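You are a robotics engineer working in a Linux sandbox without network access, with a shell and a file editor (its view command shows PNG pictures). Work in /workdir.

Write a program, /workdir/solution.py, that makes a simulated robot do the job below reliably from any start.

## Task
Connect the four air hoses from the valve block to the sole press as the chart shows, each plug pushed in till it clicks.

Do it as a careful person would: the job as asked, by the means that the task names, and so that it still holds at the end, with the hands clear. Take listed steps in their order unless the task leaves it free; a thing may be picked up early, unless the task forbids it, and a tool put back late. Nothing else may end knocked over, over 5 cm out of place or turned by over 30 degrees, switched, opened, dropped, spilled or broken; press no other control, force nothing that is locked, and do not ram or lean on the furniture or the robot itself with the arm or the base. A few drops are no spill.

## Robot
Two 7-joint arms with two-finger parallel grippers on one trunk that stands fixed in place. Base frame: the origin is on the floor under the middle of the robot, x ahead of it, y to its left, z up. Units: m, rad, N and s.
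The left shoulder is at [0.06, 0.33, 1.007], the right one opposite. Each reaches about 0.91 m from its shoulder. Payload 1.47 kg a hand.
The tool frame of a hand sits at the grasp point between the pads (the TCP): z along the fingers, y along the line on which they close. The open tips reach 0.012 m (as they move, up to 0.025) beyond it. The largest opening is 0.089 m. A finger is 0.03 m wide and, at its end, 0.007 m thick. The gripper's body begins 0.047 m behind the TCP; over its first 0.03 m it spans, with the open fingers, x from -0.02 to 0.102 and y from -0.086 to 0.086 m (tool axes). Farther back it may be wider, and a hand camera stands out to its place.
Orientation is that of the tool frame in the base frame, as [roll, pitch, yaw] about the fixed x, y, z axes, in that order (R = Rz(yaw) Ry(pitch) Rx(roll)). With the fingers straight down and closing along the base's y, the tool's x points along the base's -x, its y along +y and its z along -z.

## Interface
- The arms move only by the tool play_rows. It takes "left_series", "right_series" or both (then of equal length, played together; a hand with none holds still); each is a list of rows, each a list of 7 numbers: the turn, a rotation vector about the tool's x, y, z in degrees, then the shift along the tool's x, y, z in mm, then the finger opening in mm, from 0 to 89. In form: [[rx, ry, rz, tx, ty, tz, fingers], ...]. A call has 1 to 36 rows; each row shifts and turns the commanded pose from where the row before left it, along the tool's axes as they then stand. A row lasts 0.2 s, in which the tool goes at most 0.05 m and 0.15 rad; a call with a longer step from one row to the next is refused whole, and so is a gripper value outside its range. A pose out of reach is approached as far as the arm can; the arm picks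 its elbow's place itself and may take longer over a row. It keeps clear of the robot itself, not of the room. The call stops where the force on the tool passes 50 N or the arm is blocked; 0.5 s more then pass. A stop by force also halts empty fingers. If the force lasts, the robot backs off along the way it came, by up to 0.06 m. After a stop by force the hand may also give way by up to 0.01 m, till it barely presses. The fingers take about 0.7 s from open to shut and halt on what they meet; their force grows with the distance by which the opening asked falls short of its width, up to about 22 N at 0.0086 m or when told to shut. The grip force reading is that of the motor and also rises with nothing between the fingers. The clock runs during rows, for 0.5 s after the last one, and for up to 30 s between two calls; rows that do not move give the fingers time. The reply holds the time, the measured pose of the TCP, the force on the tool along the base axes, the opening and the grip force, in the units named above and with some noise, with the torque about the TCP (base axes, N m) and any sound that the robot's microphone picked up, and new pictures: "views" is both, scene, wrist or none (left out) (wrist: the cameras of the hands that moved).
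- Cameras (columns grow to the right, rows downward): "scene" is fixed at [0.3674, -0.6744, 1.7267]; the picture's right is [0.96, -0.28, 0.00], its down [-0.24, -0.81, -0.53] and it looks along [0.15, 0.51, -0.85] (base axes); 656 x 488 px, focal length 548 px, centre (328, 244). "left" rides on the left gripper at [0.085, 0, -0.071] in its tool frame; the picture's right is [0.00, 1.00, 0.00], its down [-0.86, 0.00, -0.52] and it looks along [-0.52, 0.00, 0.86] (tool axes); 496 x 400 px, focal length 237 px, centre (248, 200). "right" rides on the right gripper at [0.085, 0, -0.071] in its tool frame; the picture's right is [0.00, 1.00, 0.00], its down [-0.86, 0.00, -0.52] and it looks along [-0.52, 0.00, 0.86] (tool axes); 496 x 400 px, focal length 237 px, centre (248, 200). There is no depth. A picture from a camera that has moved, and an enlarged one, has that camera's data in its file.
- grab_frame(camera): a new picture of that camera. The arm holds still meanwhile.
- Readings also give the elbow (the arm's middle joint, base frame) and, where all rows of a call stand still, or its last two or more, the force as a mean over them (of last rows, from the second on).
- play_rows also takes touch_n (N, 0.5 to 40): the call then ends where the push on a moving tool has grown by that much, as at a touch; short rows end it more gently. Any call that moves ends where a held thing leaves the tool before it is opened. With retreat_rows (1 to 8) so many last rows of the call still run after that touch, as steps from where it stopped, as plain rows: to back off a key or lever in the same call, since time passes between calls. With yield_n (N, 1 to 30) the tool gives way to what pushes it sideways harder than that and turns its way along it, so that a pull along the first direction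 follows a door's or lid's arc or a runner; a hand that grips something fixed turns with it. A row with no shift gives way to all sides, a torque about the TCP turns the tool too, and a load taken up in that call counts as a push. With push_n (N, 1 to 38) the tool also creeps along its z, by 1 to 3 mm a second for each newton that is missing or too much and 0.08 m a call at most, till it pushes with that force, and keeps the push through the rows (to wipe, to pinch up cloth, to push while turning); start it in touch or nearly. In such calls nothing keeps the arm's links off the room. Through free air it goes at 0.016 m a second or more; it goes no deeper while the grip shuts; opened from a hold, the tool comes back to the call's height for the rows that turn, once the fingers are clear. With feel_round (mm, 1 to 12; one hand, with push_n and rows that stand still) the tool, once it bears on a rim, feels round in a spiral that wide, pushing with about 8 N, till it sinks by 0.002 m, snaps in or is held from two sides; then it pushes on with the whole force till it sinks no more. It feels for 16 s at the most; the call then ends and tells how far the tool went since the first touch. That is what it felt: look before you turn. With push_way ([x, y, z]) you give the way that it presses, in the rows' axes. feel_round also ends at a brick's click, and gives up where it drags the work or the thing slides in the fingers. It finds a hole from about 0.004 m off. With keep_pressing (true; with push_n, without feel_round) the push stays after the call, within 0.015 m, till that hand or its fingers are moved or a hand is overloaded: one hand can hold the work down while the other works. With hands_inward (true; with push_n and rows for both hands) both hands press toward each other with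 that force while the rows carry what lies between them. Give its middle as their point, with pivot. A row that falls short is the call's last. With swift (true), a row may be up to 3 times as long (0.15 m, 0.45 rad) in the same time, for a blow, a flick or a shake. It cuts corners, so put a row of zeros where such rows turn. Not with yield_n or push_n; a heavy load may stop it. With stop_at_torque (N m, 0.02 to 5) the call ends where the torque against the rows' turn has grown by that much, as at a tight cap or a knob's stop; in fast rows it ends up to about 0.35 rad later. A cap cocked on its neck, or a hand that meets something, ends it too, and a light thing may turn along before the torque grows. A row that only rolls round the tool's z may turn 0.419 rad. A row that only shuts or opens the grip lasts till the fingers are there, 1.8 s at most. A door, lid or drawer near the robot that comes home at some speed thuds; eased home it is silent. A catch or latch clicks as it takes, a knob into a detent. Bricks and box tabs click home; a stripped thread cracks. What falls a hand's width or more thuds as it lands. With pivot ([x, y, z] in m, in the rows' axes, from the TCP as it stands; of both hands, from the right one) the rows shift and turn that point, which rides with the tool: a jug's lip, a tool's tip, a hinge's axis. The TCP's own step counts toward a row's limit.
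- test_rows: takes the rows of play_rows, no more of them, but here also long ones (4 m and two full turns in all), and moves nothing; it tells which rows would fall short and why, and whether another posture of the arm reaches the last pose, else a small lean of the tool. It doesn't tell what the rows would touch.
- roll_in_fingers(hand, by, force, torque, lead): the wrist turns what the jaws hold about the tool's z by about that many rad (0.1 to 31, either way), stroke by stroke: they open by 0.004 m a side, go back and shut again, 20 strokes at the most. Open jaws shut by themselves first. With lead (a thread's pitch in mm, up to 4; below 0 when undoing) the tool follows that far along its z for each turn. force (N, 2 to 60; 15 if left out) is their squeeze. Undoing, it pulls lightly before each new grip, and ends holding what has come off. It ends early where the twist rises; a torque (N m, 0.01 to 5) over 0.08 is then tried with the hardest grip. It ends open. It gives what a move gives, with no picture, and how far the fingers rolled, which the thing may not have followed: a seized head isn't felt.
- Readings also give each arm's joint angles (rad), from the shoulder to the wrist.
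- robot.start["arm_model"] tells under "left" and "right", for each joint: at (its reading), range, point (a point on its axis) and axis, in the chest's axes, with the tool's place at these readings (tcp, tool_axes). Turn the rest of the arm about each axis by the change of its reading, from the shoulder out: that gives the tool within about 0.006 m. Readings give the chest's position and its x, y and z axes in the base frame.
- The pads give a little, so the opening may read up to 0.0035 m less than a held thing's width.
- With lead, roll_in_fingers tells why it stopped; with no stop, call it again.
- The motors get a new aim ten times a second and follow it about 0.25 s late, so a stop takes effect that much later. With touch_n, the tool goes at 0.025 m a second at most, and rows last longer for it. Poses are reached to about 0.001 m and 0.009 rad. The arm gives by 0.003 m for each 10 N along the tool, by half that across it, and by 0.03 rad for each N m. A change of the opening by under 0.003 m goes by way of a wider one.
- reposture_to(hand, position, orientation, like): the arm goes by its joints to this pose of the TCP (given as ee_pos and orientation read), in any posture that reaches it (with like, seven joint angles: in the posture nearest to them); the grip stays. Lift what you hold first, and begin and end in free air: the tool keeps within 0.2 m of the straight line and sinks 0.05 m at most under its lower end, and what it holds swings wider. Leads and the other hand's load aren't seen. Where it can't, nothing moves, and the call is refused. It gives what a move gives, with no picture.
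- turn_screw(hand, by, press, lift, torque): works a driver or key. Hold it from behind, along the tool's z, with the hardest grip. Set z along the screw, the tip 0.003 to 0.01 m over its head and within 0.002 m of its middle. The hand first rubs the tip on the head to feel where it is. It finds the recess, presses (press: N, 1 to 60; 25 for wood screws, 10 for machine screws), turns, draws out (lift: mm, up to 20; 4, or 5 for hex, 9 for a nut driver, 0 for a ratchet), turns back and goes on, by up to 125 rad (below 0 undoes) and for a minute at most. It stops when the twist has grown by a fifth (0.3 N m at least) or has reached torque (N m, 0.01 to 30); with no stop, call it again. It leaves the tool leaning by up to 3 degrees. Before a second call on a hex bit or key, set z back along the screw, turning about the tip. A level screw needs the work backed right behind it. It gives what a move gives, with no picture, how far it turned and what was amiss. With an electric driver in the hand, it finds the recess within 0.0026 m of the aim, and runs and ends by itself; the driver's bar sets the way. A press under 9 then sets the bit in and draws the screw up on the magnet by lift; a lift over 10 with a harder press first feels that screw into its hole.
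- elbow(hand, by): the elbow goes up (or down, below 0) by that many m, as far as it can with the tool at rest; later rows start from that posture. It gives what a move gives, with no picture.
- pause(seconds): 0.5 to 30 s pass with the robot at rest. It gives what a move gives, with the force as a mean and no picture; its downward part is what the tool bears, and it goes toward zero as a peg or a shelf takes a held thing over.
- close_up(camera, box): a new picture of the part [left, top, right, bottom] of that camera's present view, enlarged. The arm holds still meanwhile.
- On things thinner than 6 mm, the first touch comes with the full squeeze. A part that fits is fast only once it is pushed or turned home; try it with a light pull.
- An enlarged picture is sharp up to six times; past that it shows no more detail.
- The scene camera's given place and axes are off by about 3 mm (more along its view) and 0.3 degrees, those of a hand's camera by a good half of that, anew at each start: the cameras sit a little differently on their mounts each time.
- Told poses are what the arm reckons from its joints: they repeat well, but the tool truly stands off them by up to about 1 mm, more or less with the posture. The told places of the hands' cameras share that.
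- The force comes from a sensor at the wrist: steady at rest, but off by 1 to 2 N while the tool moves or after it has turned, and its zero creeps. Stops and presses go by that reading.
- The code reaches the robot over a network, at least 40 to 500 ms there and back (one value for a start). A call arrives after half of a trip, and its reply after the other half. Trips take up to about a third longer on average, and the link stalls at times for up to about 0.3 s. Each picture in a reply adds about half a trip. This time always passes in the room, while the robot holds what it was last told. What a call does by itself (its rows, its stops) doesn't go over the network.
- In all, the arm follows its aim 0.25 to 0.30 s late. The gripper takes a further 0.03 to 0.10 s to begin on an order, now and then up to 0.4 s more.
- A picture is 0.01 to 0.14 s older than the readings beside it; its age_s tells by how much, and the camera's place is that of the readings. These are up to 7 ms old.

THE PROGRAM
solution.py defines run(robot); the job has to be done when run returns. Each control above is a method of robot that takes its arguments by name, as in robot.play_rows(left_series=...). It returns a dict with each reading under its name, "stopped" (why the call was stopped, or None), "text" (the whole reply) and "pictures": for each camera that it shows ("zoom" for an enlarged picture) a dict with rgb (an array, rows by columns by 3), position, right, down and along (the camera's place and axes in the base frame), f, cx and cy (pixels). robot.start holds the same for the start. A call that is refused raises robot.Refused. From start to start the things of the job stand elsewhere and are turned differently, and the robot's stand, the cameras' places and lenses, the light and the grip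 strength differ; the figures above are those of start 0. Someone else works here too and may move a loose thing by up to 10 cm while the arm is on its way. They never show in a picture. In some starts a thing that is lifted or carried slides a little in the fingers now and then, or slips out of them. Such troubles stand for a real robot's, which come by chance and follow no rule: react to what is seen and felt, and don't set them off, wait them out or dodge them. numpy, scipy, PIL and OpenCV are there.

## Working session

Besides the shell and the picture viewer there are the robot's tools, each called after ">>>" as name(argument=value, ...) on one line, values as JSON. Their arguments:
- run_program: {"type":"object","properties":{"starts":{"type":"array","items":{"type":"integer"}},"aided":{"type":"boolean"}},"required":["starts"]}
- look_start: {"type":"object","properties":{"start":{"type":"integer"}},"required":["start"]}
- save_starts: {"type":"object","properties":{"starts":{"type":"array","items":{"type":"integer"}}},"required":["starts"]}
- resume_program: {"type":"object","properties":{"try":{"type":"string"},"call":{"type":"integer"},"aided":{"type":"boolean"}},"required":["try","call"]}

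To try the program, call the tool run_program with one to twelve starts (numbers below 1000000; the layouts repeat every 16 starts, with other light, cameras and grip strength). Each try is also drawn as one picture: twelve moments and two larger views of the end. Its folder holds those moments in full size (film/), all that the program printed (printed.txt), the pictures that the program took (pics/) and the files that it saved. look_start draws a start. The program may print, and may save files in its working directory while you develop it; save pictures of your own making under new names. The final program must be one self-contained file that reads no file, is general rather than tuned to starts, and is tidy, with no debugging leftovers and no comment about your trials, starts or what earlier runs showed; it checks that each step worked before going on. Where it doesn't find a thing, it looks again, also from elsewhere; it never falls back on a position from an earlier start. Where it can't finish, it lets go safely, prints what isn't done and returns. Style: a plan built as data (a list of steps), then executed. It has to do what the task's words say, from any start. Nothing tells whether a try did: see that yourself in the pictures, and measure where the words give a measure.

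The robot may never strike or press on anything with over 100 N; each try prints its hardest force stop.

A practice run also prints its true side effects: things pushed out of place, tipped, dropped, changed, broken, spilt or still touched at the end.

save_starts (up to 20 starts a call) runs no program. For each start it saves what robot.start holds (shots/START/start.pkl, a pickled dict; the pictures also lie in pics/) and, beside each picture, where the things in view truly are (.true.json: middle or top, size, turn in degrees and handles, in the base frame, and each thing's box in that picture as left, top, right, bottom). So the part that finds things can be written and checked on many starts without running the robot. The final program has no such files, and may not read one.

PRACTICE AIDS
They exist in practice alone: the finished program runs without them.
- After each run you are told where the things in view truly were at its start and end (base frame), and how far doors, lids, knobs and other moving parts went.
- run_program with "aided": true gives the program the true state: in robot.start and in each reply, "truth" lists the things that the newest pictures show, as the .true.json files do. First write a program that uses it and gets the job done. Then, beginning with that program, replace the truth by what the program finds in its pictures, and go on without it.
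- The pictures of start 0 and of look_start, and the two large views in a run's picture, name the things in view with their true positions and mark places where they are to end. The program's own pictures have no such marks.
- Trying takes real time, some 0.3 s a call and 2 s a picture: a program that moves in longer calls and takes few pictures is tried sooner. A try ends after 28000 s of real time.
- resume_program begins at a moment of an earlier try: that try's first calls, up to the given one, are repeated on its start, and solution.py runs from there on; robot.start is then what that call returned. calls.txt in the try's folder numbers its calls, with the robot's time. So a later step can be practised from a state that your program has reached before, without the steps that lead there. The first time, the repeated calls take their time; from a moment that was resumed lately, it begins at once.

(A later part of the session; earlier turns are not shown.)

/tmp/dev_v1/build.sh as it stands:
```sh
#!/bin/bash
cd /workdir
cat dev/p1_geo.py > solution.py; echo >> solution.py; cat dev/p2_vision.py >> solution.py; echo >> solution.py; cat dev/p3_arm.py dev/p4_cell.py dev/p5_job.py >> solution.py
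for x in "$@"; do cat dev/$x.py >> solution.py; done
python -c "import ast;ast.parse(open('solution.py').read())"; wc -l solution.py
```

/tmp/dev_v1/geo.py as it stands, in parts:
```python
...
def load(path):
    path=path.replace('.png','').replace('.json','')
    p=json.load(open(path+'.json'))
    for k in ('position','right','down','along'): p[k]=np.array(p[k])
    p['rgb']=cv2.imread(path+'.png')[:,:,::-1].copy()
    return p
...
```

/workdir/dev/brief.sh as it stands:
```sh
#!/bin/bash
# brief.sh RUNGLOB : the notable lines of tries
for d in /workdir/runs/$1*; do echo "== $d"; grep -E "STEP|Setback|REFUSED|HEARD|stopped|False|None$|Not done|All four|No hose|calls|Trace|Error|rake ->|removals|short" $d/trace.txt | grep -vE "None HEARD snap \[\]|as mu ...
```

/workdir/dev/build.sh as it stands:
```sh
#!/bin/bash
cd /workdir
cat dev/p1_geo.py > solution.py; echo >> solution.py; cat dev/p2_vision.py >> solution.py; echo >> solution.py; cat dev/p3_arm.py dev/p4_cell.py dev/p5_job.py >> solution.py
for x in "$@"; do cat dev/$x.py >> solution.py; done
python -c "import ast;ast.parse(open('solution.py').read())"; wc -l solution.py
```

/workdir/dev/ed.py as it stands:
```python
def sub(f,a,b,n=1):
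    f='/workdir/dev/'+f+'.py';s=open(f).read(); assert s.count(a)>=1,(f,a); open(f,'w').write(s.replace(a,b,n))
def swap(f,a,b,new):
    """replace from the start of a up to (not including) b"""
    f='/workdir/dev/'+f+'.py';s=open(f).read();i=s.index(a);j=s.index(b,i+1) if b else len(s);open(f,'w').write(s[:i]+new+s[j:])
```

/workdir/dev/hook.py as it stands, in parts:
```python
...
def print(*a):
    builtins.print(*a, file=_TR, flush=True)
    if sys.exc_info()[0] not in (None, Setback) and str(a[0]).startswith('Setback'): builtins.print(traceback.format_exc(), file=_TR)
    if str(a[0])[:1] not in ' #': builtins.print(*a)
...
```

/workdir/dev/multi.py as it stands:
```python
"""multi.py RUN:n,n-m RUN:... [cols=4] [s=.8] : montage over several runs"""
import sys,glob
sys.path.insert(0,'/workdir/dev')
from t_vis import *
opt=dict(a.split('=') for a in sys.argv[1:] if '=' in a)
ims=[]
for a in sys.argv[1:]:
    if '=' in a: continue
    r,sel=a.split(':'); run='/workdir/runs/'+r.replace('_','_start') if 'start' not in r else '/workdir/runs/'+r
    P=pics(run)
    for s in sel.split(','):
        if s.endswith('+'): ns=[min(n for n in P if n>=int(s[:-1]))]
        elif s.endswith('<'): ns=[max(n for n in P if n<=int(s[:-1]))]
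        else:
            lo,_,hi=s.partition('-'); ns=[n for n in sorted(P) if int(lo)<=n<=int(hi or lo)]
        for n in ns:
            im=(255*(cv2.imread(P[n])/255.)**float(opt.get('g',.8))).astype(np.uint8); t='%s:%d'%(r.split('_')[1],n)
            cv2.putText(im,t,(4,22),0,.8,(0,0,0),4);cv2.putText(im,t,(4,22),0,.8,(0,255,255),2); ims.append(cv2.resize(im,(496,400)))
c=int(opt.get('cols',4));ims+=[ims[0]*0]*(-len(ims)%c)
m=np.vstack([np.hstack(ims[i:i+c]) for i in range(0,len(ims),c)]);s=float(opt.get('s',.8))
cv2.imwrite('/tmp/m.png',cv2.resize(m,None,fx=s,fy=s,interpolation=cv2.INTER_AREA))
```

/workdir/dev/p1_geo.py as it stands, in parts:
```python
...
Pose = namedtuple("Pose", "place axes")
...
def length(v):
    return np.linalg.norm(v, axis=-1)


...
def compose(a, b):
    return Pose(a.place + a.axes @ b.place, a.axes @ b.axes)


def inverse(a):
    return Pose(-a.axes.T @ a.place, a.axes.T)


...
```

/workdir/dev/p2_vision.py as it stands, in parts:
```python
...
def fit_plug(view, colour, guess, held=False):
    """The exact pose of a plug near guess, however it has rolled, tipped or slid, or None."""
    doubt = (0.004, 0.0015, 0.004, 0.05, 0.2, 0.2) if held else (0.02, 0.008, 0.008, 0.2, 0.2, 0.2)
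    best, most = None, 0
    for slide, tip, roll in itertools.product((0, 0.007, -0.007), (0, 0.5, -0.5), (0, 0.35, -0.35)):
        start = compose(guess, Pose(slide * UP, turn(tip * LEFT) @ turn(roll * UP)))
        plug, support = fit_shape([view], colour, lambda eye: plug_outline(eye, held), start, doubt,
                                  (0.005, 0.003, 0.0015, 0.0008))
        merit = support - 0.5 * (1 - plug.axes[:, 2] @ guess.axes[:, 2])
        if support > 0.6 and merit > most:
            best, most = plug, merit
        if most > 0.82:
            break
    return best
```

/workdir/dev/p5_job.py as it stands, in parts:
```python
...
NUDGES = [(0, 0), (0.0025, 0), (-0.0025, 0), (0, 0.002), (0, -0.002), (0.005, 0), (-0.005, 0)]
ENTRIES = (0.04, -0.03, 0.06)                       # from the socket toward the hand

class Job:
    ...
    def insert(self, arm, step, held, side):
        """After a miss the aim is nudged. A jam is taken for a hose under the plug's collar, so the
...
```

View /tmp/m.png

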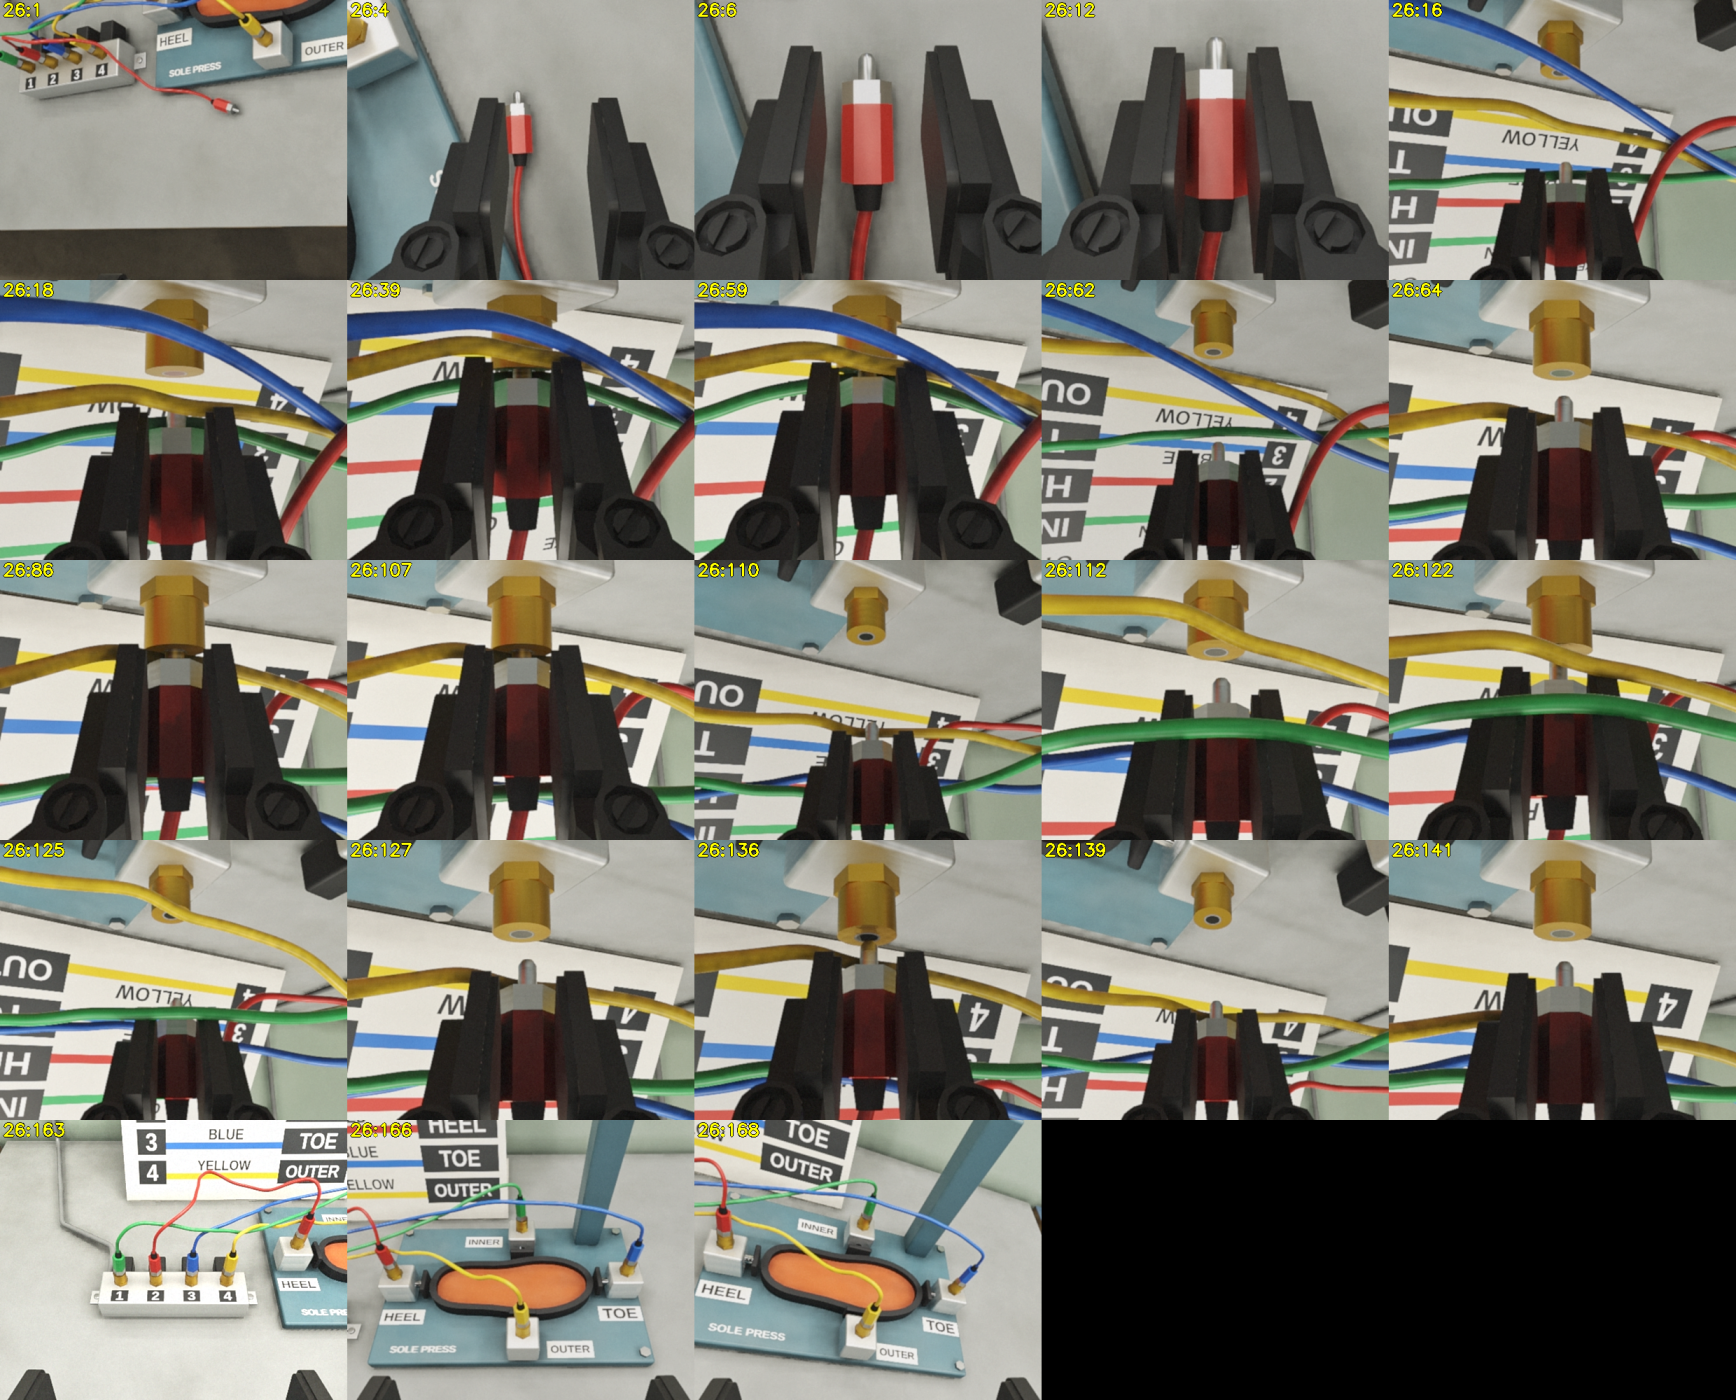

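```bash
cd /workdir && grep -B1 -E "#(112|127|122|136) .*measure_held" runs/023_start26/trace.txt | cut -c1-220; cat > dev/t_held.py <<'E'
import sys,os; sys.path.insert(0,'dev')
from t_vis import *
np.set_printoptions(precision=1,suppress=True,linewidth=200)
for run in sorted(sum((glob.glob('runs/%s*'%a) for a in sys.argv[1:]),[])):
    log=pickle.load(open(run+'/log.pkl','rb'));tr=run+('/trace.txt' if os.path.exists(run+'/trace.txt') else '/printed.txt')
    S=[eval(l.split('supports')[1]) for l in open(tr) if 'supports' in l];E=[e for e in log if e[0]=='plug']
    for e,s in zip(E,S):
        if e[8].get('held'):
            if e[3] is None: print(run[5:],e[1],e[6],'none',max(s));continue
            g,p=Pose(*e[2]),Pose(*e[3]);d=compose(inverse(g),p)
            if abs(d.place[2])>.0015 or length(d.place)>.0035 or d.axes[2,2]<.995: print(run[5:],e[1],e[6],d.place*1000,'%.1f'%np.degrees(np.arccos(d.axes[2,2])),s[0],max(s))
E
python dev/t_held.py 016 017 023
```

```text
     supports [0.54, 0.32, 0.5, 0.32, 0.3, 0.24, 0.2, 0.18, 0.13, 0.11, 0.09, 0.1, 0.1, 0.06, 0.1, 0.1, 0.11, 0.11, 0.59, 0.61, 0.65, 0.19, 0.13, 0.1, 0.3, 0.34, 0.31]
  #112 t=1308 measure_held -> P([-0.0104  0.0008  0.0136] z=[ 0.652 -0.01   0.758])
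--
     supports [0.5, 0.49, 0.46, 0.16, 0.36, 0.27, 0.47, 0.41, 0.51, 0.22, 0.35, 0.22, 0.49, 0.33, 0.4, 0.08, 0.11, 0.13, 0.16, 0.16, 0.1, 0.08, 0.11, 0.07, 0.17, 0.09, 0.17]
  #122 t=1323 measure_held -> P([-0.0104  0.      0.0136] z=[ 0.652 -0.     0.759])
--
     supports [0.71, 0.72, 0.72, 0.72, 0.6, 0.59, 0.48, 0.48, 0.46, 0.11, 0.08, 0.11, 0.19, 0.2, 0.37, 0.12, 0.09, 0.09, 0.07, 0.11, 0.1, 0.13, 0.18, 0.06, 0.24, 0.22, 0.22]
  #127 t=1332 measure_held -> P([-0.0055  0.0005  0.0113] z=[ 0.558 -0.011  0.83 ])
--
     supports [0.84]
  #136 t=1345 measure_held -> P([-0.01    0.0005  0.0174] z=[0.621 0.001 0.784])Traceback (most recent call last):
  File "/workdir/dev/t_held.py", line 6, in <module>
    S=[eval(l.split('supports')[1]) for l in open(tr) if 'supports' in l];E=[e for e in log if e[0]=='plug']
       ~~~~^^^^^^^^^^^^^^^^^^^^^^^^
  File "<string>", line 1
    ', _S); _LOG.append(('plug', _Link.n, guess, r, view.eye, view.axes, colour, a, k)); return r
                              ^
SyntaxError: unterminated string literal (detected at line 1)
```

```bash
cd /workdir && sed -i "s/if 'supports' in l\]/if l.startswith('     supports [')]/" dev/t_held.py; python dev/t_held.py 016 017 023
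```

```text
016_start2 125 yellow [-1.5 -0.5 -1.5] 0.7 0.9 0.9
016_start2 237 blue [-2.  -0.1 -1.5] 1.3 0.96 0.96
016_start2 307 red [-2.1 -0.2 -1.8] 0.7 0.98 0.98
016_start2 656 yellow none 0.59
016_start2 674 yellow none 0.49
016_start2 692 yellow none 0.52
016_start2 711 yellow none 0.52
016_start2 719 yellow [-1.1  0.2  2.8] 4.3 0.98 0.98
016_start2 739 yellow none 0.57
016_start2 757 yellow none 0.54
016_start2 775 yellow none 0.46
016_start2 792 yellow none 0.54
016_start2 828 yellow none 0.47
016_start2 843 yellow none 0.59
016_start2 857 yellow [-5.9  0.9 -2.2] 0.7 0.61 0.64
016_start2 1140 green [ 1.2 -0.8  2.4] 3.6 0.95 0.95
016_start3 325 green [1.3 0.  1.8] 2.1 0.95 0.95
016_start3 660 yellow [-14.8   2.5  -0.5] 1.2 0.69 0.69
016_start3 671 yellow [-8.7 -1.2  0.5] 9.5 0.63 0.63
016_start4 140 yellow [-1.7 -0.4 -1.5] 0.4 0.92 0.92
016_start4 211 blue [-1.3 -0.1 -1.8] 0.8 0.97 0.97
016_start4 282 red [-1.7 -0.1 -1.8] 0.6 0.97 0.97
016_start4 403 red [ 7.9 -0.3  4.9] 15.6 0.22 0.79
016_start6 207 blue [-1.3 -0.4 -1.6] 0.7 0.97 0.97
016_start6 278 red none 0.55
017_start13 73 yellow none 0.19
017_start13 294 red [-25.2   0.8  -4.3] 0.3 0.58 0.61
017_start22 111 yellow [-1.6 -0.7 -1.5] 0.8 0.96 0.96
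017_start22 254 red [-5.3 -2.3 -1. ] 14.3 0.61 0.66
017_start22 256 red [ 3.1 -1.   0.7] 11.8 0.76 0.97
017_start22 330 green [-1.3  0.2 -1.6] 0.1 0.95 0.95
017_start25 233 red none 0.39
017_start26 254 red [-2.  -0.  -1.7] 1.2 0.96 0.96
017_start26 443 green [-2.   0.1 -1.8] 0.3 0.96 0.96
023_start26 62 red [2.7 0.2 0.3] 7.5 0.93 0.93
023_start26 112 red [ 3.2  0.7 -3.1] 4.2 0.54 0.65
023_start26 122 red none 0.51
023_start26 125 red [-2.8 -1.   2.7] 3.1 0.65 0.84
023_start26 127 red [ 8.   0.3 -1.7] 3.7 0.71 0.72
023_start26 136 red [-7.1  0.7  2.6] 4.5 0.84 0.84
023_start26 139 red [-7.7  0.4  2.1] 4.7 0.87 0.87
```

```bash
cd /workdir && python - <<'E'
import sys;sys.path.insert(0,'dev')
from ed import *
sub('p2_vision','''        merit = support - 0.5''','''        support -= held * min(0.15, 30 * length(plug.place - guess.place))
        merit = support - 0.5''')
sub('p5_job','ENTRIES = (0.04, -0.03, 0.06)                       #','ENTRIES = (-0.03, 0.05, -0.04, 0.04)                #')
E
python dev/mkres.py 017_start26 281 HEEL 6; bash dev/build.sh hook res
```

```text
1666 solution.py
```

>>> resume_program(try="017_start26", call=281)

```text
start 26: the program ran to its end; ended at 867 s after 132 calls; force stops 0; side effects: none; picture: runs/024_start26/film.png
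truly, at the start (base frame, m): green air hose middle [0.511, -0.036, 0.744]; green hose plug middle [0.488, 0.231, 0.747], turned 97.0 degrees; green hose plug middle [0.553, -0.3, 0.747], turned 27.0 degrees; red air hose middle [0.584, 0.066, 0.743]; red hose plug middle [0.601, 0.263, 0.747], turned -148.0 degrees; red hose plug middle [0.569, -0.131, 0.747], turned -125.0 degrees; blue air hose middle [0.531, -0.255, 0.745]; blue hose plug middle [0.47, 0.036, 0.747], turned 178.0 degrees; blue hose plug middle [0.586, -0.546, 0.747], turned 37.0 degrees; yellow air hose middle [0.53, -0.254, 0.749]; yellow hose plug middle [0.526, -0.048, 0.747], turned 179.0 degrees; yellow hose plug middle [0.557, -0.46, 0.747], turned 7.0 degrees
truly, at the end (base frame, m): green air hose middle [0.603, 0.051, 0.787]; green hose plug middle [0.463, 0.239, 0.747], turned 46.0 degrees; green hose plug middle [0.58, -0.133, 0.754], turned 127.0 degrees; red air hose middle [0.662, 0.019, 0.842]; red hose plug middle [0.654, 0.14, 0.811], turned -71.0 degrees; red hose plug middle [0.709, -0.068, 0.827], turned -150.0 degrees; blue air hose middle [0.666, -0.148, 0.846]; blue hose plug middle [0.653, 0.09, 0.811], turned -83.0 degrees; blue hose plug middle [0.714, -0.383, 0.827], turned -13.0 degrees; yellow air hose middle [0.654, -0.108, 0.837]; yellow hose plug middle [0.654, 0.04, 0.811], turned 159.0 degrees; yellow hose plug middle [0.62, -0.24, 0.827], turned -8.0 degrees
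Setback: the right fingers shut on nothing.
Setback: the right fingers shut on nothing.
left []
calls 132 clock 867.3 real 176
```

```bash
cd /workdir && bash dev/brief.sh 024_start26; python dev/multi.py 024_26:1-200 cols=7 s=.5
```

```text
== /workdir/runs/024_start26
#0 ('red','HEEL', 
Setback: the right fingers shut on nothing.
#18 ('red','HEEL', 
  #25 t=634 removals -> [R(right c-0.8 l-88 s0), R(right c-0.8 l88 s0), R(left c-0.8 l88 s0), R(left c-0.8 l-88 s0)]
Setback: the right fingers shut on nothing.
#41 ('red','HEEL', 
  #48 t=680 removals -> [R(right c0.6 l-50 s0), R(right c0.6 l-50 s0), R(left c0.6 l70 s0), R(right c0.7 l88 s0)]
  #61 t=716 lay_down -> None
#65 ('red','HEEL', 
  #96 t=790 push -> False
calls 132 clock 867.3 real 176
```

View /tmp/m.png

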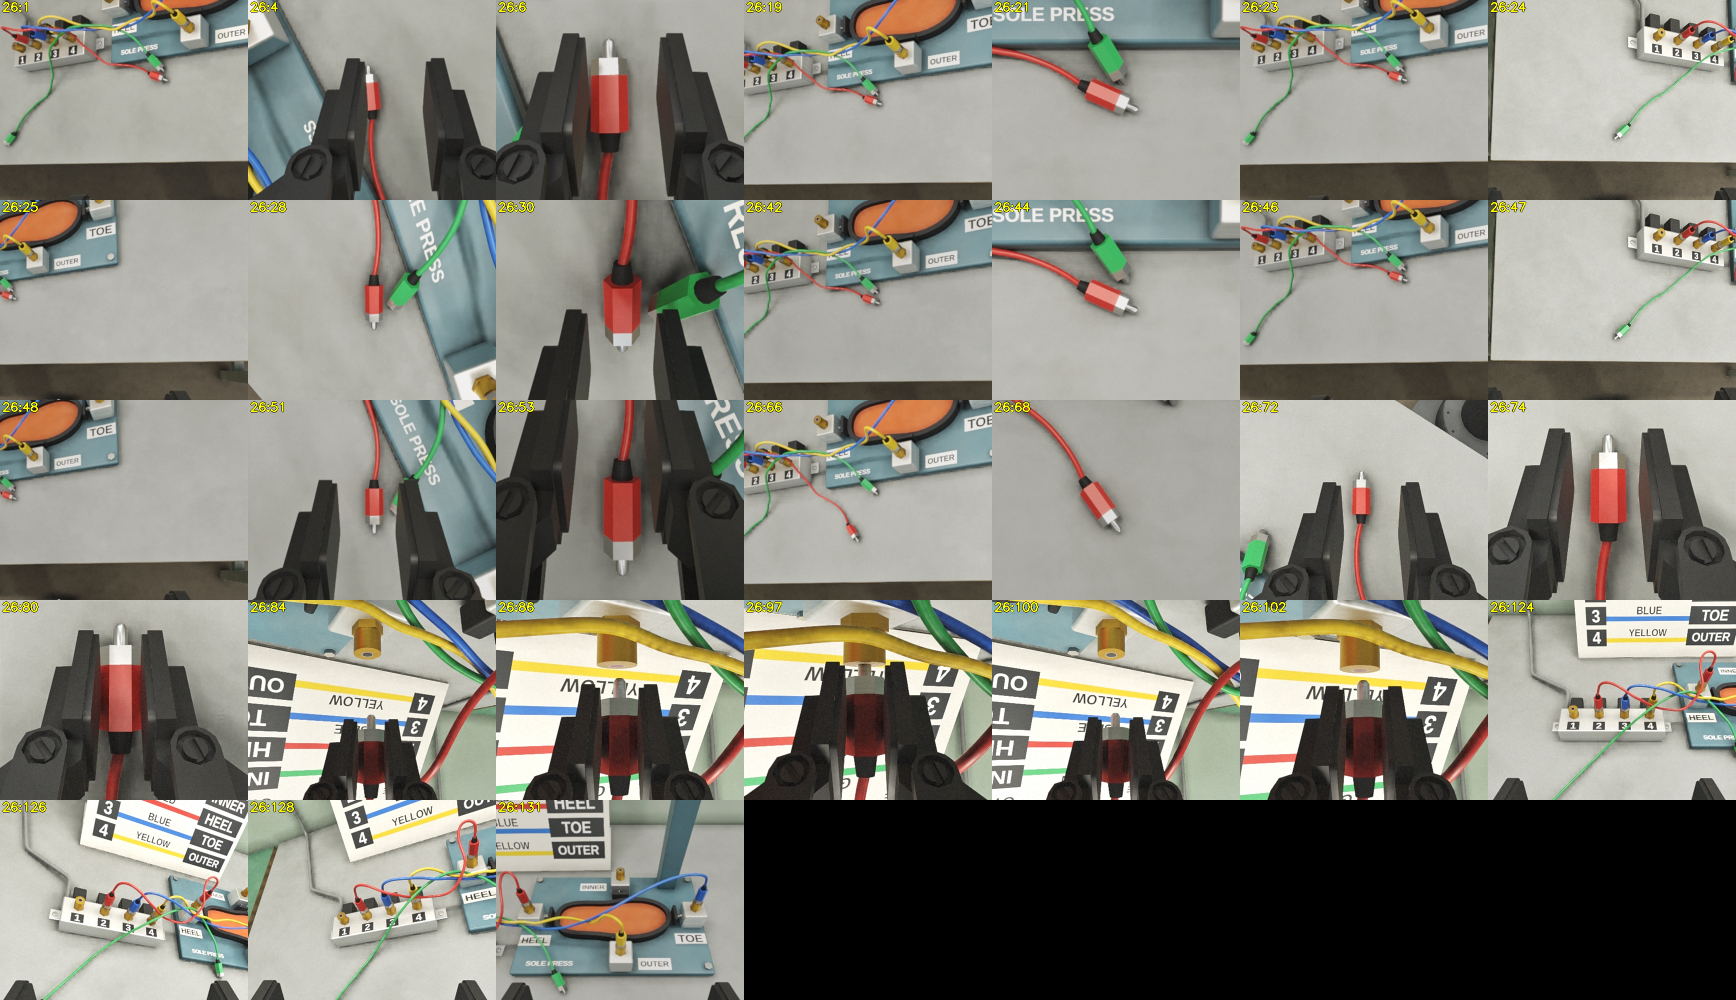

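```bash
cd /workdir; cat dev/build.sh; wc -l dev/p*.py; cat dev/p5_job.py
```

```text
#!/bin/bash
cd /workdir
cat dev/p1_geo.py > solution.py; echo >> solution.py; cat dev/p2_vision.py >> solution.py; echo >> solution.py; cat dev/p3_arm.py dev/p4_cell.py dev/p5_job.py >> solution.py
for x in "$@"; do cat dev/$x.py >> solution.py; done
python -c "import ast;ast.parse(open('solution.py').read())"; wc -l solution.py
  139 dev/p1_geo.py
  465 dev/p2_vision.py
  178 dev/p3_arm.py
  284 dev/p4_cell.py
  504 dev/p5_job.py
 1570 total


# ---------------------------------------------------------------- the job

Step = namedtuple("Step", "colour port mate")      # mate: the port for the hose's other end

Plug = namedtuple("Plug", "place axes room")       # room: up to the nearest other hose

TRIES = (8, 12, 15)                                 # for each step, by the end of each round
LIGHT_TOUCH, SNAG, RIM_PUSH, HARDEST_PUSH = 3.0, 6.0, 6.5, 21.0
ON_RIM, FLUSH = 0.0075, 0.0015                      # gaps between a plug's collar and its socket
NUDGES = [(0, 0), (0.0025, 0), (-0.0025, 0), (0, 0.002), (0, -0.002), (0.005, 0), (-0.005, 0)]
ENTRIES = (-0.03, 0.05, -0.04, 0.04)                # from the socket toward the hand


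class Job:
    """What the robot knows of the job, and the actions that its steps are made of."""

    def __init__(self, robot):
        self.robot = robot
        self.arms = [Arm(robot, name) for name in HANDS]
        self.bench = None
        self.last_seen = {colour: [] for colour in COLOURS}
        self.tried = {colour: [] for colour in COLOURS}      # (action, how the plug lay)

    # Getting about.

    def nearest_arms(self, point):
        return sorted(self.arms, key=lambda arm: length(arm.shoulder - point))

    def travel(self, arm, postures):
        """Take the first of the postures that the arm can get to without sweeping over the bench."""
        for joints in postures:
            if self.bench is None or self.bench.arm_gap(arm, np.linspace(arm.joints, joints, 15)[1:]) > 0.03:
                if arm.reposture(joints):
                    return True
        return False

    def withdraw(self, arm):
        """Open the fingers and rise from among the hoses, by another way if one holds the hand."""
        if arm.opening < GRIP_OPENING:
            arm.grip(GRIP_OPENING)
        start, (_, aside, ahead) = arm.aim, arm.aim.axes.T
        flat, inward = ahead * (1, 1, 0), toward(heading(arm.shoulder - start.place))
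        ways = [(-ahead, then) for then in (-ahead, UP + flat, -3 * flat, UP + aside, UP - aside)]
        for first, then in ways + [(UP, UP + inward), (UP, UP + aside), (UP, UP - aside)]:
            out = shifted(start, 0.03 * (first + then))
            high = shifted(out, max(0, length(out.place - arm.shoulder) - 0.55) / 2 * inward
                           + max(0, self.bench.level + STAGING + 0.02 - out.place[2]) * UP)
            with contextlib.suppress(Setback):
                if not arm.move(shifted(start, 0.03 * first), out, arm.drawn_in(high), touch=SNAG):
                    return
        raise Setback(f"the {arm.name} hand is caught")

    def park(self, *arms):
        """Put the hands aside, where their cameras overlook the bench."""
        for arm in arms:
            if self.bench and arm.pose.place[2] < self.bench.level + STAGING - 0.03:
                self.withdraw(arm)
            if arm.opening < WIDE_OPEN:
                arm.grip(WIDE_OPEN)
            out = np.sign(arm.shoulder[1])
            rest = looking(np.array([0.38, out * 0.47, 1.24]), np.array([0.43, out * 0.28, BENCH_GUESS]))
            if length(arm.pose.place - rest.place) > 0.02 and not self.travel(arm, arm.postures(rest)):
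                arm.move(Pose((arm.aim.place + rest.place) / 2, arm.aim.axes))
                if not self.travel(arm, arm.postures(rest)):
                    raise Setback(f"the {arm.name} hand finds no way aside")

    def look_from(self, eye, target, span):
        """A picture of target, clear of the fingers, or None if no camera gets to eye."""
        for arm, other in itertools.permutations(self.nearest_arms(target)):
            postures = arm.postures(looking(eye, target, 0.2))
            if postures:
                self.park(other)
                if self.travel(arm, postures):
                    return arm.look(target, span)
        return None

    # Looking the job over.

    def survey(self):
        """Measure the fixtures and return the chart's rows."""
        self.park(*self.arms)
        views = []
        for arm in self.arms:
            self.calibrate(arm)
            views += [arm.look(), View(arm.first_shot, arm.gains)]
        scene = self.robot.start["pictures"]["scene"]
        views.append(View(scene, grey_gains(scene["rgb"])))
        valves, press = self.find_fixture(VALVE_BLOCK, views), self.find_fixture(SOLE_PRESS, views)
        self.bench = Bench(valves, press)
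        middle = (valves.place + press.place) / 2
        for aside, span in ((0.07, 0.8), (0.18, 0.7), (-0.05, 0.7), (0.35, 0.9), (-0.25, 0.9)):
            view = self.look_from(middle + (-0.13, aside, 0.42), middle + (0.3, aside, 0.13), span)
            rows = view and read_chart(view)
            if rows:
                return rows
        raise Setback("the chart can't be read")

    def calibrate(self, arm):
        """Find how the hand's camera sits, holding the open fingers over the light bench top."""
        views = []
        for x, y in ((0.56, 0.4), (0.62, 0.25), (0.5, 0.12), (0.66, 0.45)):
            eye = np.array([x, y * np.sign(arm.shoulder[1]), 1.18])
            if self.travel(arm, arm.postures(looking(eye, eye + (0.06, 0, -0.44)))):
                views.append(arm.look())
                offset = mount_offset(views)
                if offset is not None:
                    arm.offset = offset
                    break
        self.park(arm)

    def find_fixture(self, fixture, views):
        more = (self.look_from(np.array([0.5, y, 1.2]), np.array([0.65, y, BENCH_GUESS]), 0.8) for y in (0.1, -0.2, 0.35, -0.45))
        for view in itertools.chain(views, filter(None, more)):
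            rough = spot_fixture(view, fixture, BENCH_GUESS)
            close = rough and self.look_from(rough.place + (-0.09, 0, 0.41), rough.place + 0.06 * UP, 0.47)
            exact = close and measure_fixture(close, fixture, spot_fixture(close, fixture, BENCH_GUESS) or rough)
            if exact:
                return exact
        raise Setback(f"the {fixture['name']} isn't to be seen")

    def loose_plugs(self, view, colour, level):
        """The plugs of this colour in a view, without the sockets and what is seated in them."""
        posts = np.array([port + rise * UP for name, port in self.bench.ports.items() for rise in (-0.01, 0, 0.02)
                          if (self.bench.plugged.get(name) == colour if rise > 0 else colour == "yellow")])
        return [self.with_room(view, colour, plug) for plug in spot_plugs(view, colour, level)
                if length(plug.place - self.bench.ports["HEEL"]) < 0.75
                and np.all(length(np.cross(posts.reshape(-1, 3) - view.eye, unit(plug.place - view.eye))) > 0.011)]

    def loose_ends(self, colour):
        return 2 - list(self.bench.plugged.values()).count(colour)

    def lying_beside(self, colour):
        return [other for other in COLOURS if other != colour and self.loose_ends(other)]

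    def with_room(self, view, colour, plug):
        return Plug(plug.place, plug.axes, room_beside(view, plug, self.lying_beside(colour)))

    def bench_views(self, near, closely):
        """Pictures of the bench from the parked hands; closely, from over each part of it too."""
        front, back = ([placed(self.bench.strip, (x, y, 0)) for y in (0, 0.35, -0.35)] for x in (0, 0.24))
        for spot in near + front + back:
            self.park(*self.arms)
            yield self.nearest_arms(spot)[0].look(spot, 0.5)
        for spot in front + back if closely else ():
            yield self.look_from(spot + (-0.1, 0, 0.44), spot, 0.5)

    def find_plugs(self, colour, closely=False):
        """The loose plugs of one hose; closely, each is confirmed and measured from nearby."""
        wanted, found, tried = self.loose_ends(colour), [], []
        for view in filter(None, self.bench_views([plug.place for plug in self.last_seen[colour]], closely)):
            for plug in self.loose_plugs(view, colour, self.bench.level + FLAT):
                if view.shows(plug.place, 25) and is_new(plug, tried + found) and len(found) < wanted:
                    tried.append(plug)
                    if closely or self.bench.gap(plug.place) < 0.005:
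                        plug = self.examine(colour, plug, view.eye)
                    if plug and is_new(plug, found):
                        found.append(plug)
            if len(found) == wanted:
                break
        self.park(*self.arms)
        self.last_seen[colour] = found
        return found

    def examine(self, colour, rough, eye):
        """The exact pose of a plug that was spotted from eye and may lie higher than it seemed."""
        spot = rough.place + 0.03 * unit(eye - rough.place)
        view = self.look_from(spot + (-0.05, 0, 0.33), spot, 0.17)
        return view and self.measure_plug(view, colour, rough, (0, 0.04, 0.08, -0.04))

    def measure_plug(self, view, colour, guess, rises=(0, 0.02, -0.02)):
        for rise in rises:
            plugs = self.loose_plugs(view, colour, guess.place[2] + rise)
            for rough in sorted(plugs, key=lambda plug: length(plug.place - guess.place))[:2]:
                plug = fit_plug(view, colour, rough)
                if plug:
                    return self.with_room(view, colour, plug)
        return None

    def inspect(self):
        """Strike the ports off the record in which no plug of the right colour is to be seen."""
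        body = np.array([[(0, y, z) for z in np.linspace(0.013, 0.027, 8)] for y in (-0.004, 0, 0.004)])
        for fixture, pose in self.bench.fixtures:
            doubtful = {name: [] for name in fixture["ports"] if name in self.bench.plugged}
            for aside in (0, 0.1, -0.1):
                view = doubtful and self.look_from(pose.place + (-0.27, aside, 0.37), pose.place + 0.08 * UP, 0.45)
                for name, shares in list(doubtful.items()) if view else ():
                    mask = view.mask(self.bench.plugged[name])
                    shares.append(view.read(mask, self.bench.ports[name] + body).mean(1).max())
                    if shares[-1] > 0.7:
                        del doubtful[name]
            for name, shares in doubtful.items():
                if shares and np.mean(shares) < 0.12:
                    del self.bench.plugged[name]

    # The plan.

    def plan(self, rows):
        """Two steps for each hose, from the press outward, so that no hand reaches over a hose to
        a valve. That end goes first which disturbs the other end less."""
        ports, steps = self.bench.ports, []
        for valve, colour, cylinder in sorted(rows, key=lambda row: length(ports[row[0]] - ports["HEEL"])):
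            plugs = self.find_plugs(colour)
            pair = [Step(colour, valve, cylinder), Step(colour, cylinder, valve)]
            steps += sorted(pair, key=lambda step: self.disturbance(step, plugs))
        return steps

    def ends_for(self, step, plugs):
        """The plug for this step, if it is among these, and the place of the hose's other end."""
        lead = self.bench.ports[step.port] - self.bench.ports[step.mate]
        if len(plugs) == 2:
            tail, head = sorted(plugs, key=lambda plug: plug.place @ lead)
            return head, tail.place
        if plugs and step.mate not in self.bench.plugged and plugs[0].axes[:, 2] @ lead < 0:
            return None, plugs[0].place
        return plugs[0] if plugs else None, self.bench.ports[step.mate]

    def disturbance(self, step, plugs):
        """A drawn tail follows the hose, but one that the springy hose pushes may leave the bench."""
        if len(plugs) < 2:
            return 0
        head, tail = self.ends_for(step, plugs)
        slack = length(head.place - tail) - ARCH_LOSS - length(self.bench.ports[step.port] - tail)
        room = max(0, placed(inverse(self.bench.strip), tail)[0] + 0.1)
        return 10 * max(0, 0.4 * slack - room) + max(0.3 * slack, -slack)

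    # Taking a plug and laying it down.

    def approach(self, colour, plug, route, shifts):
        """Bring the open fingers over a plug, looking at it on the way; returns it as it lies now."""
        arm, room = route.arm, 1
        arm.opening = GRIP_OPENING
        for near, span, leeway in ((False, 0.22, 0.05), (True, 0.11, 0.015)):
            grasp = self.grasp(colour, plug, route.lean, shifts)
            way = [shifted(grasp, rise * UP) for rise in (LIFT, 0.03)] if near else [lookout_for(arm, grasp)]
            arm.move(*way, still=1)
            before, plug = plug, self.measure_plug(arm.look(plug.place, span), colour, plug)
            if not plug or not lies_alike(plug, before, leeway):
                raise Setback(f"the {colour} plug doesn't lie as it was seen")
            room = min(room, plug.room)
        return plug._replace(room=room)

    def grasp(self, colour, plug, lean, shifts):
        grasp = self.bench.free_grasp(plug, lean, shifts)
        if grasp is None:
            raise Setback(f"there is no room for the hand at the {colour} plug")
        return grasp

    def pinch(self, arm, grasp, deeper):
        """Lower the fingers to a grasp, or so much deeper as nothing is in their way, and shut them."""
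        arm.settle(shifted(grasp, 0.017 * UP))
        bottom = shifted(arm.aim, -(0.017 + deeper) * UP)
        for _ in range(3):      # a hose or a plug that is touched too early may yet give way
            touched = arm.move(bottom, step=0.0015, touch=LIGHT_TOUCH)
            if not touched or arm.pose.place[2] < grasp.place[2] + 0.002 - min(0, deeper):
                break
        arm.move(shifted(arm.aim, (0.001 if touched else max(0, deeper) / 3) * UP))
        arm.grip(0)
        if arm.empty:
            raise Setback(f"the {arm.name} fingers shut on nothing")

    def measure_held(self, arm, colour, held, view):
        plug = fit_plug(view, colour, compose(arm.pose, in_pads(held)), held=True)
        seen = plug and compose(inverse(arm.pose), plug)
        return seen if seen and grip_depth(seen) > 0 else in_pads(held)

    def carry(self, arm, colour, poses):
        arm.move(*poses, step=0.03, swing=0.12, still=1)
        if not arm.holding:
            raise Setback(f"the {colour} plug slipped out of the fingers")

    def lay_down(self, arm, poses):
        """Follow the rest of the poses and set down what the hand holds. An empty hand is turned
        fingers down, so that no hose stays lying on it."""
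        nearest = np.argmin([length(pose.place - arm.aim.place) + 0.1 * np.linalg.norm(pose.axes - arm.aim.axes) for pose in poses])
        arm.move(*poses[nearest:], step=0.03, swing=0.12, touch=SNAG)
        if arm.empty:
            arm.move(Pose(arm.aim.place, axes_from(-UP, arm.aim.axes[:, 0])), still=2, touch=SNAG)
        else:
            arm.move(shifted(arm.aim, -(LIFT + 0.002) * UP), step=0.003, touch=LIGHT_TOUCH)

    def set_out(self, routes):
        """The first of the routes to whose beginning its arm gets, or None."""
        return next((route for route in routes if self.travel(route.arm, [route.joints])), None)

    def clutter(self, colour):
        """Points not to lay a plug on: the other hoses on the bench, and where it has lain awkwardly."""
        points = [np.reshape([plug.place for _, plug in self.tried[colour]], (-1, 3))]
        for view in itertools.islice(self.bench_views([], False), 3 * bool(self.lying_beside(colour))):
            points += [view.on_level(np.argwhere(view.mask(other))[:, ::-1], self.bench.level + HOSE_RADIUS)
                       for other in self.lying_beside(colour)]
        return np.concatenate(points)

    def lay_aside(self, step, plug, tail, shifts=BODY_SHIFTS):
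        """Move a plug that is hemmed in to the free strip; tells whether a hand could get at it."""
        lead = self.bench.ports[step.port] - self.bench.ports[step.mate]
        rests = self.bench.rests(plug, tail, lead, self.clutter(step.colour))
        route = self.set_out(self.bench.removals(self.arms, plug, rests, shifts))
        if route:
            plug = self.approach(step.colour, plug, route, shifts)
            deeper = 0.004 if plug.room > FINGER_ROOM or shifts is NECK_SHIFTS else SHALLOW_GRIP - GRIP_DEPTH
            self.pinch(route.arm, self.grasp(step.colour, plug, route.lean, shifts), deeper)
            self.lay_down(route.arm, route.poses)
        return route is not None

    def lift_by_neck(self, step, plug, tail):
        return self.lay_aside(step, plug, tail, NECK_SHIFTS)

    def rake(self, step, plug, tail):
        """Drag a plug away from what it lies against; tells whether a hand could get at it."""
        route = self.set_out(self.bench.strokes(self.nearest_arms(plug.place), plug))
        if route:
            arm, first, last = route.arm, route.poses[0], route.poses[-1]
            arm.opening = 0
            arm.move(shifted(first, LOOKOUT * UP))
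            if arm.move(shifted(first, 0.015 * UP), touch=SNAG):
                raise Setback(f"something lies over the {step.colour} plug")
            arm.move(shifted(first, -0.008 * UP), step=0.0015, touch=LIGHT_TOUCH)
            arm.move(shifted(arm.aim, -0.004 * UP), step=0.0015)
            arm.move(shifted(arm.aim, last.place - first.place), step=0.003, touch=2 * SNAG)
            arm.move(shifted(arm.aim, 0.012 * UP))
        return route is not None

    def draw_out(self, step, plug, tail):
        """Draw a hose to the free strip by a part near its end; tells whether a hand could get at one."""
        bench = self.bench
        lead = bench.ports[step.port] - bench.ports[step.mate]
        middle = np.r_[bench.strip.place[0] + 0.09, tail[1] + 0.5 * lead[1], bench.level + 0.03]
        eyes = (-0.2, 0, 0.42), (-0.06, 0.09, 0.45), (-0.06, -0.09, 0.45)
        views = [self.look_from(middle + eye, middle, 0.7) for eye in eyes]
        self.park(*self.arms)
        hoses = [trace_hose(views, colour, bench.level) if all(views) else np.zeros((0, 3)) for colour in COLOURS]
        hoses = [points[bench.gap(points) > 0.002] for points in hoses]
        own, others = hoses.pop(COLOURS.index(step.colour)), np.concatenate(hoses)
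        for handle in hose_handles(own, tail):
            over = others[others[:, 2] > handle.place[2] - 0.015]
            if np.all(length((over - handle.place)[:, :2]) > 0.025):
                rests = bench.rests(handle, tail, 0.15 * unit(lead), others)
                route = self.set_out(bench.removals(self.arms, handle, rests, SIDE_SHIFTS))
                if route:
                    grasp, route.arm.opening = self.grasp(step.colour, handle, route.lean, SIDE_SHIFTS), GRIP_OPENING
                    route.arm.move(shifted(grasp, 0.02 * UP), touch=SNAG)
                    self.pinch(route.arm, grasp, 0.006)
                    self.lay_down(route.arm, route.poses)
                    return True
        return False

    # Plugging it in.

    def line_up(self, arm, step, held, side, entry):
        """Bring the pin just over the socket, going down so far beside it as entry says.

        Returns the socket's place and the plug's pose in the hand.
        """
        port, views = Pose(self.bench.ports[step.port], np.eye(3)), []
        socket = port.place
        for gap, span in ((HOVER - PIN_LENGTH, 0.15), (0.007, 0.105)):
            if not self.bench.can_seat(seat_for(port.place, held, side), held):
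                raise Setback(f"the {step.colour} plug sits badly in the fingers")
            poses = [seat_for(socket + (gap + PIN_LENGTH) * UP, held, side)]
            beside = shifted(poses[0], entry * toward(side))
            if views and entry and self.bench.can_seat(shifted(beside, -0.005 * UP), held):
                poses = [shifted(poses[0], 0.09 * UP), shifted(beside, 0.09 * UP), beside] + poses
            self.carry(arm, step.colour, poses)
            views.append(arm.look(socket + (gap / 2 + 0.012) * UP, span))
            held = self.measure_held(arm, step.colour, held, views[-1])
            seen, support = fit_shape(views, "brass", socket_outline, port, (0.0006,) * 3 + (1e-4,) * 3,
                                      (0.003, 0.002, 0.0012, 0.0007))
            if support > 0.35 and length(seen.place - port.place) < 0.005:
                socket = seen.place
        return socket, held

    def push(self, arm, seat):
        """Push the plug down, giving way to side forces; tells whether it clicked."""
        arm.move(arm.aim, still=2)
        free, inward, clicks = arm.force, toward(heading(arm.shoulder - seat.place)), arm.heard.count("snap")
        by = -(0.005 if arm.pose.place[2] - seat.place[2] > PIN_LENGTH else 0.003) * UP
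        for _ in range(20):
            arm.move(shifted(arm.aim, by), step=0.003, still=2)
            load, short = arm.force - free, arm.pose.place[2] - seat.place[2]
            most, feed = (RIM_PUSH, 0.0015) if short > ON_RIM else (HARDEST_PUSH, 0.0022)
            if arm.heard.count("snap") > clicks or not arm.holding or short < -0.002 or load[2] > most:
                break
            by = np.r_[np.clip(0.00035 * load[:2], -0.001, 0.001), -feed] + 0.27 * feed * inward * (load[2] > 1.5)
        for _ in range(5):
            load = arm.force - free
            if length(load) > 2.5:
                by = load * (0.0003, 0.0003, 0.0007) - 0.0002 * load[2] * inward
                arm.move(shifted(arm.aim, by), step=0.004, still=2)
        return arm.heard.count("snap") > clicks

    def push_home(self, arm, colour, socket, held, side):
        """Push a lined-up plug in, with a new grip where it stops half way; tells how it ended."""
        for regrips in range(3):
            if self.push(arm, seat_for(socket, held, side)):
                return "home"
            before, held = held, self.measure_held(arm, colour, held, arm.look(socket + 0.015 * UP, 0.1))
            plug = compose(arm.pose, held)
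            gap = placed(plug, COLLAR * UP) - socket
            if gap[2] > ON_RIM or length(gap[:2]) > 0.004 or plug.axes[2, 2] > -0.97:
                return "missed"
            if gap[2] < FLUSH:
                return "home"
            if regrips == 2 or regrips and length(held.place - before.place) < 0.002:
                return "jammed"
            arm.grip(GRIP_OPENING)
            socket, held = socket + gap * (1, 1, 0), held_at(np.arccos(held.axes[2, 2]), DEEP_GRIP)
            arm.settle(seat_for(socket + gap[2] * UP, held, side))
            arm.grip(0)

    def insert(self, arm, step, held, side):
        """After a miss the aim is nudged. A jam is taken for a hose under the plug's collar, so the
        plug then comes in from the side."""
        misses, entries = 0, itertools.cycle(ENTRIES)
        for count in range(len(NUDGES)):
            socket, held = self.line_up(arm, step, held, side, next(entries) if count > min(misses, 2) else 0)
            socket = socket + turn(side * UP) @ np.r_[NUDGES[misses], 0]
            arm.settle(seat_for(socket + (PIN_LENGTH + 0.002) * UP, held, side))
            outcome = self.push_home(arm, step.colour, socket, held, side)
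            if outcome == "home":
                return
            misses += outcome == "missed"
            arm.move(shifted(arm.aim, 0.02 * UP), step=0.004)
        raise Setback(f"the {step.colour} plug didn't click into {step.port}")

    def plug_in(self, step, plug, tail):
        """Take a plug to its port and push it home; tells whether a hand could get at it."""
        route = plug.room > FINGER_ROOM and self.set_out(self.bench.best_routes(self.arms, plug, step.port, tail))
        if not route:
            return False
        arm, others = route.arm, [other for other in self.last_seen[step.colour] if other is not plug]
        plug = self.approach(step.colour, plug, route, SIDE_SHIFTS)
        if plug.room < FINGER_ROOM - 0.002:
            raise Setback(f"another hose lies against the {step.colour} plug")
        lies_flat = abs(plug.axes[2, 2]) < 0.1
        self.pinch(arm, self.grasp(step.colour, plug, route.lean, SIDE_SHIFTS), 0.006 if lies_flat else 0.003)
        held = compose(inverse(arm.pose), plug)
        way_back = [shifted(arm.aim, 0.001 * UP)]
        try:
            held = self.measure_held(arm, step.colour, held, arm.look(placed(arm.pose, held.place), 0.09))
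            routes = self.bench.routes(arm, [arm.joints], route.lean, self.bench.carries(arm.aim, held, step.port, tail))
            route = next((route for route in routes if arm.reaches(route.poses)), None)
            if route is None:
                raise Setback(f"the {arm.name} hand can't bring the {step.colour} plug to {step.port}")
            way_back = route.poses[::-1]
            self.carry(arm, step.colour, route.poses)
            self.insert(arm, step, held, route.side)
        except Exception:
            self.lay_down(arm, way_back)
            raise
        self.bench.plugged[step.port], self.last_seen[step.colour] = step.colour, others
        return True

    # Carrying the plan out.

    def connect(self, step, closely):
        """Plug one end of a hose in, or else move it to where that can be done. Of the ways to do
        so, that comes first which was tried least on the plug as it lies."""
        plug, tail = self.ends_for(step, self.find_plugs(step.colour, closely))
        if not closely:
            return plug and self.plug_in(step, plug, tail)
        actions = [self.plug_in, self.lay_aside, self.lift_by_neck, self.rake] * bool(plug) + [self.draw_out]
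        tried = [action for action, lay in self.tried[step.colour] if plug and lies_alike(plug, lay, 0.012)]
        for action in sorted(actions, key=tried.count):
            self.tried[step.colour] += [(action, plug)] * bool(plug)
            if action(step, plug, tail):
                return True
        raise Setback(f"no hand can get at the loose end of the {step.colour} hose")

    def attempt(self, action, *details):
        """Do an action and clear the hands; whatever goes wrong is reported instead of ending the job."""
        for deed in (lambda: action(*details), lambda: self.park(*self.arms)):
            try:
                deed()
            except Exception as trouble:
                print(f"Setback: {trouble}.")

    def execute(self, steps):
        """Work through the steps, going back to any whose plug has come out; returns those left undone."""
        tries = dict.fromkeys(steps, 0)
        for limit in TRIES:
            while due := [step for step in steps if step.port not in self.bench.plugged and tries[step] < limit]:
                for arm in self.arms:
                    arm.heard = ""
                self.attempt(self.connect, due[0], tries[due[0]] > 0)
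                tries[due[0]] += 1
                if any("pop" in arm.heard for arm in self.arms):
                    self.attempt(self.inspect)
            self.attempt(self.inspect)
            if len(self.bench.plugged) == len(steps):
                break
        return [step for step in steps if step.port not in self.bench.plugged]


def run(robot):
    job = Job(robot)
    try:
        steps = job.plan(job.survey())
    except (Setback, robot.Refused) as trouble:
        print(f"No hose is connected: {trouble}.")
        return
    undone = [f"{step.colour} to {step.port}" for step in job.execute(steps)]
    print(f"Not done: {', '.join(undone)}." if undone else "All four hoses are connected.")
```

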